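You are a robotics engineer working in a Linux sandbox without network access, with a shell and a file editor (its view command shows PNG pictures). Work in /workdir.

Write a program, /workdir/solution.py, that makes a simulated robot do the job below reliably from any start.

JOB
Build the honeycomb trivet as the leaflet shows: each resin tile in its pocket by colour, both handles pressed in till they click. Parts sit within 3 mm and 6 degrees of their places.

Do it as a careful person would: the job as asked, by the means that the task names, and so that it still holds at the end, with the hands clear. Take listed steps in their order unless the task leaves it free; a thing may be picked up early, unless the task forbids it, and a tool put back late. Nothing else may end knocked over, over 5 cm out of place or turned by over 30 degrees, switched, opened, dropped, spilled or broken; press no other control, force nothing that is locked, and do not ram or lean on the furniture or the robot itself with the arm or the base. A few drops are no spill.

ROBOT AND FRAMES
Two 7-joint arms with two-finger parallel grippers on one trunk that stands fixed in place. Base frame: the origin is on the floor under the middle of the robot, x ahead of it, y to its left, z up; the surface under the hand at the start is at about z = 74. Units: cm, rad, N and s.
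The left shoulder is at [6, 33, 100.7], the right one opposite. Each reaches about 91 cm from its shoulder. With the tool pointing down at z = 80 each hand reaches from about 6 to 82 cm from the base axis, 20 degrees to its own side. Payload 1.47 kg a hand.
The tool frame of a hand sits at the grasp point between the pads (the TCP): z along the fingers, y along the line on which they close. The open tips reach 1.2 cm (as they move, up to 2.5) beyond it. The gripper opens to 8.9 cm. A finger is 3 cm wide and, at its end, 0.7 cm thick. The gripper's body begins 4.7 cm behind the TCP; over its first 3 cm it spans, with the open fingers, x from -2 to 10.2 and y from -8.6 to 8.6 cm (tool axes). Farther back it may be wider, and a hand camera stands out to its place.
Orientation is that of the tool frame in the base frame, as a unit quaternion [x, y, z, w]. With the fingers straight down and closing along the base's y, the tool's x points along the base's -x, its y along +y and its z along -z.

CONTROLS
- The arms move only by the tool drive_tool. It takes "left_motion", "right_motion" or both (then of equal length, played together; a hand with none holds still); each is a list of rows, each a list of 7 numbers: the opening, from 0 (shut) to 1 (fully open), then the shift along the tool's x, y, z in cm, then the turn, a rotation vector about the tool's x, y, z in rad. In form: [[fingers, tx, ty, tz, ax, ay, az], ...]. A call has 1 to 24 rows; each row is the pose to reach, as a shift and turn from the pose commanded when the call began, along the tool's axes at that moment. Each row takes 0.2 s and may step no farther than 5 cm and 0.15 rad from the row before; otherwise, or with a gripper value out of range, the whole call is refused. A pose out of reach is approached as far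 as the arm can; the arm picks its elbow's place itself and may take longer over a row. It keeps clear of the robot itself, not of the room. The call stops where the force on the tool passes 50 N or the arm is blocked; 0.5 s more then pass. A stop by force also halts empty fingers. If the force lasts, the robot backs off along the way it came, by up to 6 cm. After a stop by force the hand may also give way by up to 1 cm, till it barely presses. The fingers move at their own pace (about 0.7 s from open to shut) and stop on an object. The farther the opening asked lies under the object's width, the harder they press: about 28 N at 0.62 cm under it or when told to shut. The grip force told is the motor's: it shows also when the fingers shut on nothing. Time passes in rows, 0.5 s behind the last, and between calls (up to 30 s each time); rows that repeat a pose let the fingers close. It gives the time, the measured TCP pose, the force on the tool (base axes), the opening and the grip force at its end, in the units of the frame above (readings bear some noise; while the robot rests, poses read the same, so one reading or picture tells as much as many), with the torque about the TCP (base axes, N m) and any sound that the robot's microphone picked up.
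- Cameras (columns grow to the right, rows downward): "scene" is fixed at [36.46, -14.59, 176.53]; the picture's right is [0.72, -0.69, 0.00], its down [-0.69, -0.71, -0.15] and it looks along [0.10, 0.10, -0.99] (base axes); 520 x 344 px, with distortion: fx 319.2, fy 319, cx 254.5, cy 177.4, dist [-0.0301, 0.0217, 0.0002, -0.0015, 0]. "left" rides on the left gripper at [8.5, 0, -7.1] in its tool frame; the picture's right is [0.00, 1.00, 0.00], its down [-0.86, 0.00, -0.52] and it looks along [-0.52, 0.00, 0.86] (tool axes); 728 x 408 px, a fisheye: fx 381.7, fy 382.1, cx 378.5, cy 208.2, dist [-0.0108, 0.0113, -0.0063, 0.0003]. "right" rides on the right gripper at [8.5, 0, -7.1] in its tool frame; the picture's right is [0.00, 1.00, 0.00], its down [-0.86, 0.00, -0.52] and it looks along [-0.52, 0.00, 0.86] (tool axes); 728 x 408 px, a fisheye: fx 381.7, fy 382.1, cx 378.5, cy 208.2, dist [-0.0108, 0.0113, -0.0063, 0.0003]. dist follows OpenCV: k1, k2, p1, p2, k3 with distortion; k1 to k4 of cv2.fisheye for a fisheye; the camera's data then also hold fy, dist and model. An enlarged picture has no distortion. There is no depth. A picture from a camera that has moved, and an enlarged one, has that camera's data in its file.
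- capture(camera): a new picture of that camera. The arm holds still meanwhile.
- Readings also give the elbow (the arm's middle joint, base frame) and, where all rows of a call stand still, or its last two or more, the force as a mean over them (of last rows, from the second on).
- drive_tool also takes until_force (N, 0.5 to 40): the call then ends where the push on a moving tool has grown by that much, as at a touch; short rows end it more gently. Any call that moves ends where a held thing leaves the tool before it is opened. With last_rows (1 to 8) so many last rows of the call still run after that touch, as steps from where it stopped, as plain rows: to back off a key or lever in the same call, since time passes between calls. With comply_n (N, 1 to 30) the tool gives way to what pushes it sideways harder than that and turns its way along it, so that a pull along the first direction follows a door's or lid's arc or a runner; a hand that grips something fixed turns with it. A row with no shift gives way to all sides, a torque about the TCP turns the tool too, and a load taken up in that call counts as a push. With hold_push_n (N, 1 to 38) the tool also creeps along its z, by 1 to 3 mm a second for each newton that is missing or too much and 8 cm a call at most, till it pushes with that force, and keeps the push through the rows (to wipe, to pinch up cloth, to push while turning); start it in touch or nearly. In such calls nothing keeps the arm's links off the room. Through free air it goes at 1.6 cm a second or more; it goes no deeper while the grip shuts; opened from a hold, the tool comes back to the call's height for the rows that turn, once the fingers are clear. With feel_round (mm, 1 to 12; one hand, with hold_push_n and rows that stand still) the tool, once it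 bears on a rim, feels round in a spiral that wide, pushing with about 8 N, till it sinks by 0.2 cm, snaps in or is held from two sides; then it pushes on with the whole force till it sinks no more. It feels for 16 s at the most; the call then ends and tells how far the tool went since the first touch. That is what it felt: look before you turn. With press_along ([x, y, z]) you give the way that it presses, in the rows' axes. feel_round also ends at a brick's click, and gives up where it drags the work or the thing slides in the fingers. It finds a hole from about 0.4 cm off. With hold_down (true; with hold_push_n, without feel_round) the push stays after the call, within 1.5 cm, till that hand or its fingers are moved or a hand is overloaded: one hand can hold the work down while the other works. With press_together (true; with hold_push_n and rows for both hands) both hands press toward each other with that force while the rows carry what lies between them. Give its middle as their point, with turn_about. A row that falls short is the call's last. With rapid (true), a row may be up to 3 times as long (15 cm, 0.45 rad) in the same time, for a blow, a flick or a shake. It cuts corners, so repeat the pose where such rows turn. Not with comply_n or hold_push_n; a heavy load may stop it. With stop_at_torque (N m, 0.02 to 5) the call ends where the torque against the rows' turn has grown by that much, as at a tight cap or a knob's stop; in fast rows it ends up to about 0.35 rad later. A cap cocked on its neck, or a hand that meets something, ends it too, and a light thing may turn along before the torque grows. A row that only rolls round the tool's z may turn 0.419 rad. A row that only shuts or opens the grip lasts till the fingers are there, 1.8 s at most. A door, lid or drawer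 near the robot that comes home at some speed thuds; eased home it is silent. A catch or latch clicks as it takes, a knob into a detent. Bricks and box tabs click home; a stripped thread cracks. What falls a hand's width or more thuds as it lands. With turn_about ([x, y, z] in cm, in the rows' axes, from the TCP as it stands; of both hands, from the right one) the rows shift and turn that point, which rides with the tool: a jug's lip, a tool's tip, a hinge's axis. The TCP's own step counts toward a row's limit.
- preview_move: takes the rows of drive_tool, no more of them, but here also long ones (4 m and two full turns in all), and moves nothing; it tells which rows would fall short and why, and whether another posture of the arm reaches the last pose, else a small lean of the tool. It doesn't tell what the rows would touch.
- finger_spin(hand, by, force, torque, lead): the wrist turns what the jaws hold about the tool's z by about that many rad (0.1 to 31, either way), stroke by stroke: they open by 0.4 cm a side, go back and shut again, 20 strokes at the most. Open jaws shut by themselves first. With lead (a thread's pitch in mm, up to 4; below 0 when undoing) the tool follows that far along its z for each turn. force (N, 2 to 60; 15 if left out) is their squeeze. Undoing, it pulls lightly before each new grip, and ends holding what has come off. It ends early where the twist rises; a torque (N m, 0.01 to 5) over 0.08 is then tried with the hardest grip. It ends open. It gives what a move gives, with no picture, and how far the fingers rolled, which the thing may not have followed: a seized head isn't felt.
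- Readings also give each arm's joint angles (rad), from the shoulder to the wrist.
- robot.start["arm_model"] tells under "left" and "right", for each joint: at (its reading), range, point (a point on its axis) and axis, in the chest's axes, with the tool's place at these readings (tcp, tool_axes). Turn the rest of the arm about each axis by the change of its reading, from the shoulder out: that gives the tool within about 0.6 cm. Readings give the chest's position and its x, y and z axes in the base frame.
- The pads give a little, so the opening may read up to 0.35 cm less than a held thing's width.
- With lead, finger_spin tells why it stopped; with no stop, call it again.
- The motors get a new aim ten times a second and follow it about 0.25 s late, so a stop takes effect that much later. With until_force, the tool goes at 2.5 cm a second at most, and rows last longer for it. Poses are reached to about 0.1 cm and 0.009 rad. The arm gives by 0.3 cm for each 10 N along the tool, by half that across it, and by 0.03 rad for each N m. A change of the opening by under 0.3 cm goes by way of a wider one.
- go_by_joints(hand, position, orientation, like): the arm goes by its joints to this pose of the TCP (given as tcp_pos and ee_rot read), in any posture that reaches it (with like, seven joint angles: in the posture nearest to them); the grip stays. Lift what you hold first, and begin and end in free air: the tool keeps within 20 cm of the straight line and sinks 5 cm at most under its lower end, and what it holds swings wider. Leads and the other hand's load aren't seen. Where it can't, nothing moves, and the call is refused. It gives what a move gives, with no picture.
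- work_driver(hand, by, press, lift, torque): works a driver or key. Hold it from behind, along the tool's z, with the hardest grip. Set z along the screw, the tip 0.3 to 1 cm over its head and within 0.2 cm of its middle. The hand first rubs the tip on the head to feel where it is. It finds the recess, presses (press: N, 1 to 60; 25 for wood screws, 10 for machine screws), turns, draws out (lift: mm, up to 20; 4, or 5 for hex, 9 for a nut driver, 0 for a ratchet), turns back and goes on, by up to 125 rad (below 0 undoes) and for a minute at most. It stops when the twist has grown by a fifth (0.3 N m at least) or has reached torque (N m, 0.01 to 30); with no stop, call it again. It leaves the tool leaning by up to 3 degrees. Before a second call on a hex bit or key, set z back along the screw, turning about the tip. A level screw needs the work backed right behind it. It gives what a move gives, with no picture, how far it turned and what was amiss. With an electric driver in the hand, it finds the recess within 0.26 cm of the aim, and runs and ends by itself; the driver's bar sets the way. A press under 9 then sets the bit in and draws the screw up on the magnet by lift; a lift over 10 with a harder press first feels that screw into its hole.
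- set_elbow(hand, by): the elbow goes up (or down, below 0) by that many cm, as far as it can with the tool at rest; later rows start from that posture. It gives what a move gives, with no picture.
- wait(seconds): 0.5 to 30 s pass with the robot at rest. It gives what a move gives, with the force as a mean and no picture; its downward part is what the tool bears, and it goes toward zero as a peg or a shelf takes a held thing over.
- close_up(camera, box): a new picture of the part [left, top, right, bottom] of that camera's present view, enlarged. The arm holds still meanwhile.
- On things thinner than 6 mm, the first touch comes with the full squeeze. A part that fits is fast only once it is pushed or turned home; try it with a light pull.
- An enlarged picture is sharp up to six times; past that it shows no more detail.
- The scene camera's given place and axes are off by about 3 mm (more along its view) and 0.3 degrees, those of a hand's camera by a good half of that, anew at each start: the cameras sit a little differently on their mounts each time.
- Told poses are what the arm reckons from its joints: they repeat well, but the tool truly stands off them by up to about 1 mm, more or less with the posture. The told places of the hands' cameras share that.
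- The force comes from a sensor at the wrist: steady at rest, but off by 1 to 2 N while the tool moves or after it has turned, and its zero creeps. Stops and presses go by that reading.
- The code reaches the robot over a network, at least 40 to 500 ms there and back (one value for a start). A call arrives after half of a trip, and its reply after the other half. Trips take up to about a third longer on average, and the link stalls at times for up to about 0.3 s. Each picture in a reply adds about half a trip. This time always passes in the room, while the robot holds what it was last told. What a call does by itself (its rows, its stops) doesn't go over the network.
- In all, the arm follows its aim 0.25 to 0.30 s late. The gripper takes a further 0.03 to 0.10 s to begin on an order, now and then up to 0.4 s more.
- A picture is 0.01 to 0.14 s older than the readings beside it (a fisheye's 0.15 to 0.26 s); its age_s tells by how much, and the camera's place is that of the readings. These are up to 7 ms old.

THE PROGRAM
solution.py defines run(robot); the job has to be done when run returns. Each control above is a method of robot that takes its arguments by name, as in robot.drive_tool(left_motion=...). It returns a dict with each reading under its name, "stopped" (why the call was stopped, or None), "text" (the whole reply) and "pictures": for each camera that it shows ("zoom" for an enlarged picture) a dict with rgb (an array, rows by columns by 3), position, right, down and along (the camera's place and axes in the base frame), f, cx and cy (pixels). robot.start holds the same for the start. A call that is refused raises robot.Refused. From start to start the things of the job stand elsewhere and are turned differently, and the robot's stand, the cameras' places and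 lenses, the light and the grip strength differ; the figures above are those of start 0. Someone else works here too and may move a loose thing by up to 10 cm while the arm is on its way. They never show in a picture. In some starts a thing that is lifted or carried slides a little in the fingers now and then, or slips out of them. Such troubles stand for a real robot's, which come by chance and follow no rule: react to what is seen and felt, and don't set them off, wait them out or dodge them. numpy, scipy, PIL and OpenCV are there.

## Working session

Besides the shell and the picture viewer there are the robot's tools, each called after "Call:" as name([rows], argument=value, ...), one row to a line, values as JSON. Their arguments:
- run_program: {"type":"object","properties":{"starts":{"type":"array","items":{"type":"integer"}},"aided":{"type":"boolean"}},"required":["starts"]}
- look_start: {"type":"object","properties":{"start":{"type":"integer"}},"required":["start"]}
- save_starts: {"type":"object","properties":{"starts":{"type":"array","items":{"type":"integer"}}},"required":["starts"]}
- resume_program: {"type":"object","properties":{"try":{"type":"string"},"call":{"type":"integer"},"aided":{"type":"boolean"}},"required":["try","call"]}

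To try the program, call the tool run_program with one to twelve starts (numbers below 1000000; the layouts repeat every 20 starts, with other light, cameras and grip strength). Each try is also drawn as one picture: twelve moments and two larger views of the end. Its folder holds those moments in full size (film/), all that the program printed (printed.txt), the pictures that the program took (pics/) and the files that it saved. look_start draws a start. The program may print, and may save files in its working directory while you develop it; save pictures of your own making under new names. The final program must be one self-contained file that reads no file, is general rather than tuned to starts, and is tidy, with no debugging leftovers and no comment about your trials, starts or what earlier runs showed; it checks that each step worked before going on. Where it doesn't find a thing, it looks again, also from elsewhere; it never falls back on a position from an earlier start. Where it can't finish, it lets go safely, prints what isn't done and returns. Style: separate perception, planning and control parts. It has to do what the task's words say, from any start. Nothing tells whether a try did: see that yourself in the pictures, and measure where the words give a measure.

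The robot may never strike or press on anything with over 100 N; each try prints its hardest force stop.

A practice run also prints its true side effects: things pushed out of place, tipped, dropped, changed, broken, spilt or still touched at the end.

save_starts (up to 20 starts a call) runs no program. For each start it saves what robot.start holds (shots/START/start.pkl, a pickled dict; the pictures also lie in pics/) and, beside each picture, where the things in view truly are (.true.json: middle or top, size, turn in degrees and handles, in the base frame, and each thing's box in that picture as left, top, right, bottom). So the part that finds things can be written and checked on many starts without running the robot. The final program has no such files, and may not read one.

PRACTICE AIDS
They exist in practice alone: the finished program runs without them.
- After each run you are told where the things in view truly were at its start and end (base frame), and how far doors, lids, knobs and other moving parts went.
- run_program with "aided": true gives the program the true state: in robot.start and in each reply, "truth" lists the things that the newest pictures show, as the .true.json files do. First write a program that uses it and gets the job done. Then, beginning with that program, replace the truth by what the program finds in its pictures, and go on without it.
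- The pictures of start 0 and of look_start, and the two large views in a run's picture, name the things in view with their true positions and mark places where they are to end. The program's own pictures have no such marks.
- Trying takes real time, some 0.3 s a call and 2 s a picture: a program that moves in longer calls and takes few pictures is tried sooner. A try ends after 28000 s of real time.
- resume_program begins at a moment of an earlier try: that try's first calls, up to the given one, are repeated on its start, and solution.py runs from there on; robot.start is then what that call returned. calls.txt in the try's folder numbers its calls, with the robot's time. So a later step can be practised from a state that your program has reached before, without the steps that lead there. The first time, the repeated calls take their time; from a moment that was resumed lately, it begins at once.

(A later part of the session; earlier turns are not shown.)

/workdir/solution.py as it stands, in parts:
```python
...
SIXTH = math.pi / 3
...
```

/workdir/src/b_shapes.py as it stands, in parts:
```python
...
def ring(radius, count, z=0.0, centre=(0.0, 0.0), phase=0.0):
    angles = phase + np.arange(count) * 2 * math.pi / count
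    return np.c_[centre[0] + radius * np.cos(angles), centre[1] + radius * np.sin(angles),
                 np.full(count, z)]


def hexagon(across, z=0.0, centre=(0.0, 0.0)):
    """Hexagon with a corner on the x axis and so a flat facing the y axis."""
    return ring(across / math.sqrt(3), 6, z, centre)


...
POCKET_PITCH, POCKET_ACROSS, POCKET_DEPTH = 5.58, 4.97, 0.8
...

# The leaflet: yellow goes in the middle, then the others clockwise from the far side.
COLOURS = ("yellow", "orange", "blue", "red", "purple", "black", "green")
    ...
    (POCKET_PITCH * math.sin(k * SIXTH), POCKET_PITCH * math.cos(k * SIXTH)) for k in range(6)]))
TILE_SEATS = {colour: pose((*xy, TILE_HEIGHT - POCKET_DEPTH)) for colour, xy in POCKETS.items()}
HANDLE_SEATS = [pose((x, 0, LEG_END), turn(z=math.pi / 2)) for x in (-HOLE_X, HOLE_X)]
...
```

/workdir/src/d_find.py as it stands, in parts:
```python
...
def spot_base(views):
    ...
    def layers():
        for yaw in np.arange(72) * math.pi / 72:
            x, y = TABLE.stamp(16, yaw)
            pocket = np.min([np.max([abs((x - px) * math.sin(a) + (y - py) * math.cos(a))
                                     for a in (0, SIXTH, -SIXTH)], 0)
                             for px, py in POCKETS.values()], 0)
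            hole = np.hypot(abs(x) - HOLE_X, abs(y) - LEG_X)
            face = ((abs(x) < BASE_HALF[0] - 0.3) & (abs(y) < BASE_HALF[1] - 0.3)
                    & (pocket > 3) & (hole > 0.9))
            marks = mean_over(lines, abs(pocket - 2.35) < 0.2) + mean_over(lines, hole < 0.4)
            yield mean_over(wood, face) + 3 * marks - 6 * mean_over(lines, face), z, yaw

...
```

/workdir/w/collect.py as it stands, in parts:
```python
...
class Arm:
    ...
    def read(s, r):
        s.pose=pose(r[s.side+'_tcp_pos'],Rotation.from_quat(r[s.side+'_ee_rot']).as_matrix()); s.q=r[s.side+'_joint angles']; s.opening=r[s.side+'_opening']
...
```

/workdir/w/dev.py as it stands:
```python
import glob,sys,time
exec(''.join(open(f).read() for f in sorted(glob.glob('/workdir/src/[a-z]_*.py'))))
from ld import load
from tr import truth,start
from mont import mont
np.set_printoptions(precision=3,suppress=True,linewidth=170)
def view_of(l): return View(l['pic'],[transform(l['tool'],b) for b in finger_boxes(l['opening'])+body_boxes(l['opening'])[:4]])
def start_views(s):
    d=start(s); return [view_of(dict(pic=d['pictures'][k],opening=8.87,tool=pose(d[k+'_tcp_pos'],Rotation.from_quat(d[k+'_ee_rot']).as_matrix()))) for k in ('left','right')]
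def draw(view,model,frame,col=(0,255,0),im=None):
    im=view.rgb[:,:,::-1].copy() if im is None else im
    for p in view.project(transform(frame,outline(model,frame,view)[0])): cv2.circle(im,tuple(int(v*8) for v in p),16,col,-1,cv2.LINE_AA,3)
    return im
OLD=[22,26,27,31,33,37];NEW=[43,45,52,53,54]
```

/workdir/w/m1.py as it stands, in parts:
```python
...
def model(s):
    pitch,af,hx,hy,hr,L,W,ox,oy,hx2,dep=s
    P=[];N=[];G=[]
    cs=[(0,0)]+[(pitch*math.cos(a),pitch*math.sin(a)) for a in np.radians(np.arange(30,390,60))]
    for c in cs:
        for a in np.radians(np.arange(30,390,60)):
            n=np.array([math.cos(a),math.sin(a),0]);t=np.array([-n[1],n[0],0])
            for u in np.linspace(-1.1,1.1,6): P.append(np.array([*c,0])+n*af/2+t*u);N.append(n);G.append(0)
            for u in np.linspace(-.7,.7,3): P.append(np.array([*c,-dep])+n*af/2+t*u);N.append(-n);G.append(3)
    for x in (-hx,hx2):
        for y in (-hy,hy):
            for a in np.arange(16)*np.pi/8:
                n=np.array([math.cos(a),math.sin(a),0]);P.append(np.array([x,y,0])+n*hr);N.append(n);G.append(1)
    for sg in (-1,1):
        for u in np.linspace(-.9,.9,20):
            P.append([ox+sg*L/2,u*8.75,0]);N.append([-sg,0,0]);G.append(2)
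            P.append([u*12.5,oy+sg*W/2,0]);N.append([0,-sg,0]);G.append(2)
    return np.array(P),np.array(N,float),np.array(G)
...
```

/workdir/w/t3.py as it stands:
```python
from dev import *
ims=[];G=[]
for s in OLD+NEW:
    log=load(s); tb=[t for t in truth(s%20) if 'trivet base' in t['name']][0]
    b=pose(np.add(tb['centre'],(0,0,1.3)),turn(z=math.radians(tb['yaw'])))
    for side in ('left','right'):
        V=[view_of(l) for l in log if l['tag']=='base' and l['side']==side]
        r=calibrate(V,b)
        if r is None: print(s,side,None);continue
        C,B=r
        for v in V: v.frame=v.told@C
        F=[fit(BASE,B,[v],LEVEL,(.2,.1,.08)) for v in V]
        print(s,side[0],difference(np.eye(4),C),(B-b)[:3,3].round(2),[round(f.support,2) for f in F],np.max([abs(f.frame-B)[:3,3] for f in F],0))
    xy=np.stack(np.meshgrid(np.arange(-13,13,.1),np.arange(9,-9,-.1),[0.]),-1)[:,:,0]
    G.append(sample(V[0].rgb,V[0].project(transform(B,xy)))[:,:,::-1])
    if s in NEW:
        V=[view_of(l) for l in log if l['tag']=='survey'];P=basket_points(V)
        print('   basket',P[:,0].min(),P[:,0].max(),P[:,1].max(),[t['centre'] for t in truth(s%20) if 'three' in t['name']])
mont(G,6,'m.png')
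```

View /workdir/w/m.png

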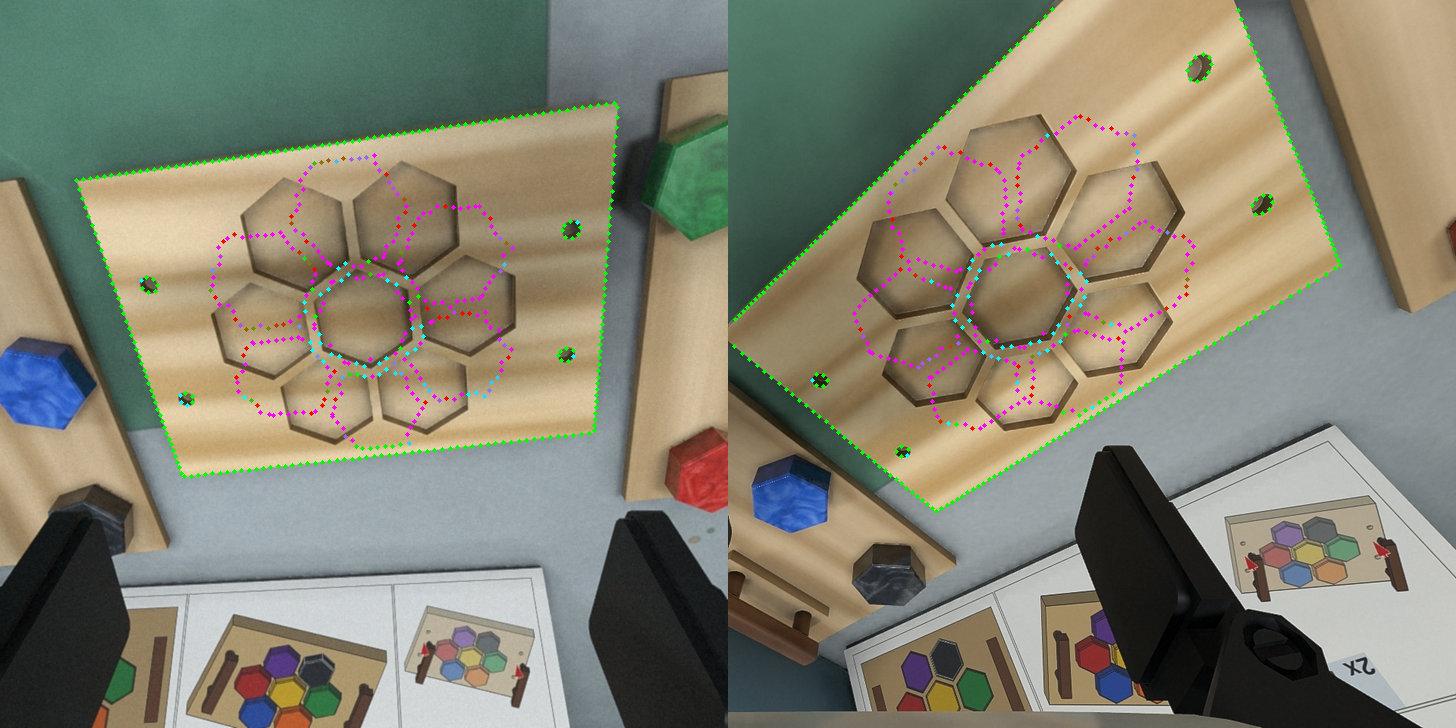

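```bash
cd /workdir/w; sed -i 's/np.arange(30,390,60)/np.arange(0,360,60)/g; /^ims=\[\]/,$d' m1.py; sed -i '1a np.set_printoptions(suppress=True,linewidth=200)' m1.py; python3 m1.py
cd ../src; python3 - <<'E'
s=open('b_shapes.py').read()
s=s.replace('''    """Hexagon with a corner on the x axis and so a flat facing the y axis."""
    return ring(across / math.sqrt(3), 6, z, centre)''','''    """Hexagon with a flat facing the x axis."""
    return ring(across / math.sqrt(3), 6, z, centre, SIXTH / 2)''')
a=s.index('# The leaflet:');b=s.index('TILE_SEATS')
s=s[:a]+'''# The leaflet, in the order of its steps. From above it shows three rows of tiles:
# orange and blue; green, yellow and red; black and purple.
COLOURS = ("yellow", "orange", "blue", "red", "purple", "black", "green")
POCKETS = dict(zip(COLOURS, [(0.0, 0.0)] + [
    (POCKET_PITCH * math.cos(k * SIXTH), POCKET_PITCH * math.sin(k * SIXTH))
    for k in (2, 1, 0, -1, -2, -3)]))
'''+s[b:]
open('b_shapes.py','w').write(s)
s=open('d_find.py').read()
s=s.replace("(x - px) * math.sin(a) + (y - py) * math.cos(a)","(x - px) * math.cos(a) + (y - py) * math.sin(a)")
open('d_find.py','w').write(s)
E
cd ../w; python3 t3.py
```

```text
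[53.736 -4.198 76.541] [-0.2   0.01 -0.03] [ 5.501  4.977 10.709  3.4    0.456 25.    17.475 -0.015  0.003 10.697  0.69 ] 0.01
[53.841 -4.273 76.536] [-0.21 -0.18 -0.  ] [ 5.504  4.984 10.712  3.403  0.456 25.    17.475 -0.017 -0.005 10.694  0.708] 0.02
[53.921 -4.11  76.206] [-0.15 -0.1   0.  ] [ 5.6    5.075 10.906  3.465  0.461 25.    17.782 -0.253  0.003 10.885  0.697] 0.24
[53.843 -4.108 76.308] [-0.28 -0.38 -0.02] [ 5.6    5.06  10.5    3.5    0.45  25.    17.5    0.     0.    10.5    0.723] 0.37
22 l [ 0.128  0.207  0.274  0.002 -0.    -0.   ] [-0.05  0.02  0.  ] [0.74, 0.67, 0.69] [0.009 0.011 0.019]
22 r [-0.025  0.268 -0.016  0.001 -0.002  0.002] [-0.   -0.04 -0.  ] [0.78, 0.72, 0.73] [0.023 0.009 0.02 ]
26 l [-0.151 -0.098 -0.093 -0.001  0.001  0.003] [ 0.05 -0.01 -0.  ] [0.78, 0.73, 0.73] [0.012 0.011 0.025]
26 r [ 0.124  0.232 -0.14  -0.001 -0.002  0.001] [-0.   -0.01 -0.  ] [0.69, 0.61, 0.68] [0.014 0.017 0.006]
27 l [-0.004  0.147  0.225  0.004 -0.    -0.   ] [-0.13 -0.07  0.  ] [0.78, 0.75, 0.77] [0.006 0.017 0.014]
27 r [-0.065 -0.165 -0.021 -0.     0.001 -0.001] [-0.05 -0.13  0.  ] [0.73, 0.67, 0.71] [0.019 0.037 0.036]
31 l [-0.013  0.06   0.136  0.001 -0.001  0.002] [-0.08 -0.01  0.  ] [0.74, 0.73, 0.7] [0.015 0.007 0.026]
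31 r [ 0.093 -0.019  0.166 -0.002 -0.     0.   ] [-0.06 -0.04  0.  ] [0.76, 0.69, 0.69] [0.007 0.006 0.003]
33 l [-0.008 -0.025  0.258  0.004  0.002 -0.002] [-0.07  0.12  0.  ] [0.73, 0.67, 0.75] [0.018 0.027 0.025]
33 r [ 0.099 -0.155 -0.338 -0.002  0.     0.002] [-0.07 -0.01 -0.  ] [0.8, 0.72, 0.73] [0.021 0.008 0.023]
37 l [-0.05  -0.107  0.263 -0.001  0.001  0.003] [ 0.08 -0.03  0.  ] [0.68, 0.63, 0.71] [0.02  0.01  0.011]
37 r [-0.051 -0.017 -0.048 -0.004 -0.002 -0.001] [ 0.07  0.1  -0.  ] [0.7, 0.66, 0.71] [0.005 0.013 0.03 ]
43 l [-0.009 -0.005  0.179 -0.001  0.001  0.001] [-0.03 -0.07  0.  ] [0.72, 0.64, 0.7] [0.006 0.019 0.017]
43 r [-0.007 -0.16  -0.176 -0.004  0.002  0.002] [-0.07 -0.07 -0.  ] [0.73, 0.67, 0.7] [0.01  0.004 0.006]
   basket 64.25 93.25 -42.0 [[62.3, -29.5, 74.9]]
45 l [ 0.06  -0.031  0.23  -0.    -0.003  0.   ] [-0.04  0.04  0.  ] [0.67, 0.64, 0.67] [0.004 0.01  0.006]
45 r [-0.055 -0.023 -0.01   0.001  0.001  0.001] [-0.04  0.06 -0.  ] [0.8, 0.71, 0.73] [0.007 0.017 0.023]
   basket 69.25 95.75 -41.75 [[67.3, -29.5, 74.9]]
52 l [ 0.036 -0.057 -0.188  0.002 -0.001 -0.003] [ 0.11 -0.01 -0.  ] [0.73, 0.66, 0.7] [0.01  0.005 0.03 ]
52 r [-0.04   0.009  0.073 -0.001 -0.001 -0.001] [ 0.11 -0.01  0.  ] [0.75, 0.71, 0.71] [0.006 0.019 0.037]
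   basket 59.25 87.0 -31.75 [[57.3, -19.5, 74.9]]
53 l [-0.01   0.051 -0.418  0.001  0.001 -0.002] [-0.07  0.09 -0.01] [0.73, 0.67, 0.69] [0.019 0.006 0.034]
53 r [ 0.223 -0.093  0.018 -0.003 -0.001 -0.003] [0.1  0.12 0.  ] [0.72, 0.65, 0.71] [0.006 0.007 0.032]
   basket 64.25 94.5 -36.5 [[62.3, -24.5, 74.9]]
54 l [-0.002  0.044 -0.025 -0.002 -0.003  0.   ] [ 0.06 -0.12 -0.  ] [0.8, 0.74, 0.79] [0.011 0.004 0.015]
54 r [ 0.097  0.049 -0.356 -0.002 -0.003 -0.001] [ 0.06 -0.03 -0.  ] [0.74, 0.7, 0.75] [0.007 0.004 0.032]
   basket 58.75 87.5 -26.0 [[57.5, -13.9, 74.9]]
```

View /workdir/w/m.png

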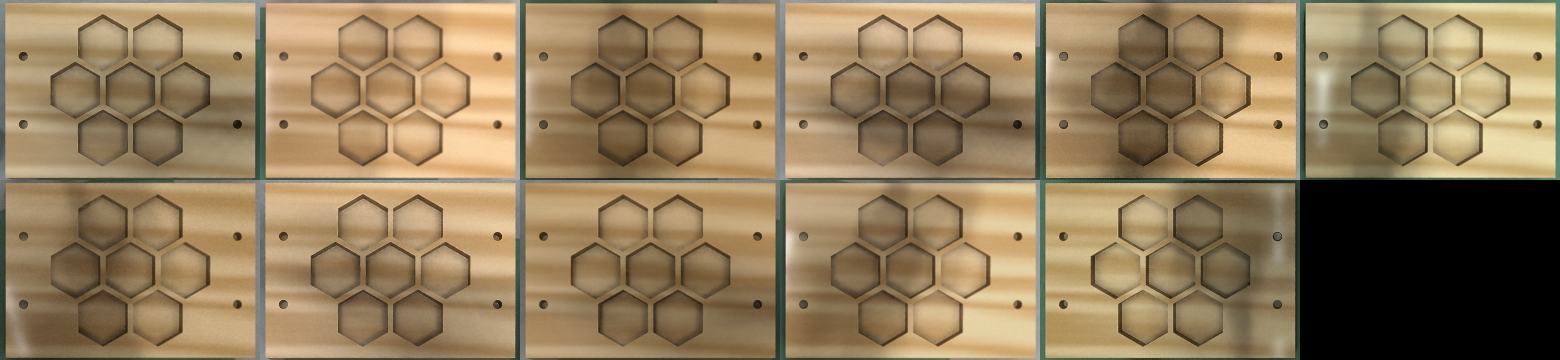

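```bash
cd /workdir && ls src w runs && cat src/a_head.py src/b_shapes.py
```

```text
runs:
002_start3
003_start1
004_start22
004_start26
004_start27
004_start31
004_start33
004_start37
005_start43
005_start45
005_start52
005_start53
005_start54

src:
a_head.py
b_shapes.py
c_view.py
d_find.py

w:
base.py
col.py
col2.py
collect.py
dev.py
h.png
ld.py
m.png
m1.py
m22.png
m43.png
mont.py
scene0.png
scene12.png
scene18.png
scene6.png
t1.py
t2.py
t3.py
t3b.py
tr.py
"""Builds the honeycomb trivet: seven resin tiles by colour, then two handles.

The file has five parts: geometry, perception, planning, control and the job.
Lengths are in cm, angles in rad, forces in N; poses are 4 x 4 matrices.
"""
import copy
import itertools
import math
from dataclasses import dataclass
from functools import cached_property

import cv2
import numpy as np
from scipy import ndimage
from scipy.optimize import least_squares
from scipy.spatial.transform import Rotation

# =============================================================================
# Geometry
# =============================================================================

TABLE_Z = 74.0
UP = np.array([0.0, 0.0, 1.0])
TOOL_DOWN = np.diag([-1.0, 1.0, -1.0])
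SIXTH = math.pi / 3


def turn(x=0.0, y=0.0, z=0.0):
    """Rotation matrix of a rotation vector."""
    return cv2.Rodrigues(np.array([x, y, z], float))[0]


def rotvec(matrix):
    return Rotation.from_matrix(matrix).as_rotvec()


def pose(position=(0, 0, 0), rotation=None):
    result = np.eye(4)
    result[:3, 3] = position
    if rotation is not None:
        result[:3, :3] = rotation
    return result


def inverse(frame):
    return pose(-frame[:3, :3].T @ frame[:3, 3], frame[:3, :3].T)


def transform(frame, points):
    return np.asarray(points, float) @ frame[:3, :3].T + frame[:3, 3]


def shifted(frame, offset):
    """The pose moved by an offset in base axes."""
    return pose(frame[:3, 3] + offset, frame[:3, :3])


def nudged(frame, step):
    """The pose moved by a shift and a rotation vector in its own axes."""
    return frame @ pose(step[:3], turn(*step[3:]))


def difference(start, end):
    """The step that nudges one pose onto another."""
    relative = inverse(start) @ end
    return np.r_[relative[:3, 3], rotvec(relative[:3, :3])]


def distance(first, second):
    return float(np.linalg.norm(first[:3, 3] - second[:3, 3]))


def tilt(frame):
    """Angle between a pose's z axis and the vertical."""
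    return math.acos(np.clip(frame[2, 2], -1, 1))


def heading(frame):
    """Direction of a pose's x axis, seen from above."""
    return math.atan2(frame[1, 0], frame[0, 0])


def unit(vectors):
    return vectors / (np.linalg.norm(vectors, axis=-1, keepdims=True) + 1e-12)


def wrap(angle, period=2 * math.pi):
    return (angle + period / 2) % period - period / 2


def tool_rotation(yaw, lean=0.0):
    """Fingers down. At yaw 0 the camera faces the robot; a lean swings the tips to it."""
    return turn(z=yaw) @ TOOL_DOWN @ turn(y=lean)


def swing_and_yaw(rotation):
    """Splits a tool rotation into a yaw and the swing of its z off the vertical."""
    axis = np.cross(-UP, rotation[:, 2])
    swing = unit(axis) * math.atan2(np.linalg.norm(axis), -rotation[2, 2])
    upright = turn(*-swing) @ rotation @ TOOL_DOWN
    return swing, math.atan2(upright[1, 0], upright[0, 0])


# ---- Shapes of the kit and of the hand --------------------------------------

def ring(radius, count, z=0.0, centre=(0.0, 0.0), phase=0.0):
    angles = phase + np.arange(count) * 2 * math.pi / count
    return np.c_[centre[0] + radius * np.cos(angles), centre[1] + radius * np.sin(angles),
                 np.full(count, z)]


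def hexagon(across, z=0.0, centre=(0.0, 0.0)):
    """Hexagon with a flat facing the x axis."""
    return ring(across / math.sqrt(3), 6, z, centre, SIXTH / 2)


def box(xs, ys, zs):
    return np.array(list(itertools.product(xs, ys, zs)), float)


def lattice(corners, spacing):
    """Points all over the faces of an axis-aligned box."""
    low, high = corners.min(0), corners.max(0)
    points = box(*(np.linspace(a, b, math.ceil((b - a) / spacing) + 1) for a, b in zip(low, high)))
    return points[((points == low) | (points == high)).any(1)]


def rounded_box(low, high, radius):
    ball = np.vstack([ring(radius * math.cos(a), 16, radius * math.sin(a))
                      for a in np.linspace(-math.pi / 2, math.pi / 2, 9)])
    core = box(*zip(np.add(low, radius), np.subtract(high, radius)))
    outward = np.sign(core - core.mean(0))
    return np.vstack([c + ball[(ball * o > -1e-6).all(1)] for c, o in zip(core, outward)])


@dataclass
class Model:
    """A part as convex pieces, whose outlines are matched to edges in pictures."""
    pieces: list
    spacing: float              # between the samples along an outline
    merged: bool = False        # only the outline of the union counts
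    recesses: int = 0           # so many of the first pieces are darker inside


# Base: origin in the middle of its top face, x along its length.
BASE_HALF = (12.5, 8.74)
BASE_HEIGHT = 2.6
POCKET_PITCH, POCKET_ACROSS, POCKET_DEPTH = 5.58, 4.97, 0.8
HOLE_X, HOLE_RADIUS = 10.7, 0.455
# Tile: origin in the middle of its top face.
TILE_ACROSS, TILE_HEIGHT, TILE_BEVEL = 4.8, 2.0, 0.15
# Handle: origin in the middle of the top of its bar, x along the bar.
BAR_LENGTH, BAR_WIDTH, BAR_HEIGHT = 10.0, 1.6, 1.4
LEG_X, LEG_RADIUS, LEG_END = 3.4, 0.7, 3.2
PEG_RADIUS, PEG_END = 0.4, 3.8

# The leaflet, in the order of its steps. From above it shows three rows of tiles:
# orange and blue; green, yellow and red; black and purple.
COLOURS = ("yellow", "orange", "blue", "red", "purple", "black", "green")
POCKETS = dict(zip(COLOURS, [(0.0, 0.0)] + [
    (POCKET_PITCH * math.cos(k * SIXTH), POCKET_PITCH * math.sin(k * SIXTH))
    for k in (2, 1, 0, -1, -2, -3)]))
TILE_SEATS = {colour: pose((*xy, TILE_HEIGHT - POCKET_DEPTH)) for colour, xy in POCKETS.items()}
HANDLE_SEATS = [pose((x, 0, LEG_END), turn(z=math.pi / 2)) for x in (-HOLE_X, HOLE_X)]

TILE_TOP = hexagon(TILE_ACROSS, -TILE_BEVEL)
TILE_BODY = np.vstack([hexagon(TILE_ACROSS - 2 * TILE_BEVEL), TILE_TOP,
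                       hexagon(TILE_ACROSS, TILE_BEVEL - TILE_HEIGHT)])
TILE = Model([TILE_TOP, TILE_BODY], 0.3)
BAR = rounded_box((-BAR_LENGTH / 2, -BAR_WIDTH / 2, -BAR_HEIGHT),
                  (BAR_LENGTH / 2, BAR_WIDTH / 2, 0), 0.25)
HANDLE = Model([BAR] + [
    np.vstack([ring(radius, 20, -z, (x, 0)) for z in ends]) for x in (-LEG_X, LEG_X)
    for radius, ends in ((LEG_RADIUS, (BAR_HEIGHT, LEG_END)), (PEG_RADIUS, (LEG_END, PEG_END - 0.1)))
], 0.25, merged=True)
BASE_TOP = box((-BASE_HALF[0], BASE_HALF[0]), (-BASE_HALF[1], BASE_HALF[1]), (0,))
BASE = Model([hexagon(POCKET_ACROSS, 0, xy) for xy in POCKETS.values()]
             + [ring(HOLE_RADIUS, 24, 0, (x, y)) for x in (-HOLE_X, HOLE_X) for y in (-LEG_X, LEG_X)]
             + [BASE_TOP], 0.4, recesses=11)

FULL_OPENING = 8.87
FINGER_HALF = 1.55


def tip_reach(opening):
    """How far the finger tips stand beyond the TCP; they swing back as they open."""
    return float(np.interp(opening, (0, 1.6, 3.6, 4.8, 5.5, 7.0, 8.87),
                           (2.5, 2.45, 2.32, 2.17, 2.06, 1.75, 1.18)))


def finger_boxes(opening):
    """Pad, backing and knuckle of both fingers, in the tool frame."""
    inner, tip = opening / 2, tip_reach(opening)
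    one = [box((-FINGER_HALF, FINGER_HALF), (inner, inner + 0.7), (tip - 4.0, tip)),
           box((-0.8, 0.8), (inner, inner + 1.3), (tip - 4.2, tip - 0.85)),
           box((-1.3, 1.3), (inner, inner + 1.9), (tip - 5.8, tip - 4.0))]
    return one + [piece * (1, -1, 1) for piece in one]


def body_boxes(opening):
    """Linkages, housing and camera of a hand, in the tool frame."""
    tip = tip_reach(opening)
    outer = float(np.interp(opening, (0, 5.5, FULL_OPENING), (5.4, 7.5, 8.6)))
    middle = (outer + opening / 2 + 1.9) / 2
    links = [box((-1.2, 1.2), (opening / 2, middle), (tip - 7.0, tip - 4.6)),
             box((-1.0, 1.0), (middle, outer), (tip - 10.0, tip - 5.7))]
    return links + [piece * (1, -1, 1) for piece in links] + [
        box((-2.8, 2.8), (-5.1, 5.1), (-9.0, -4.7)), box((-3.8, 3.8), (-5.1, 5.1), (-20.0, -9.0)),
        box((-5.3, -2.8), (-1.8, 1.8), (-12.2, -8.0)), box((7.8, 11.4), (-1.8, 1.8), (-10.2, -6.4))]
```

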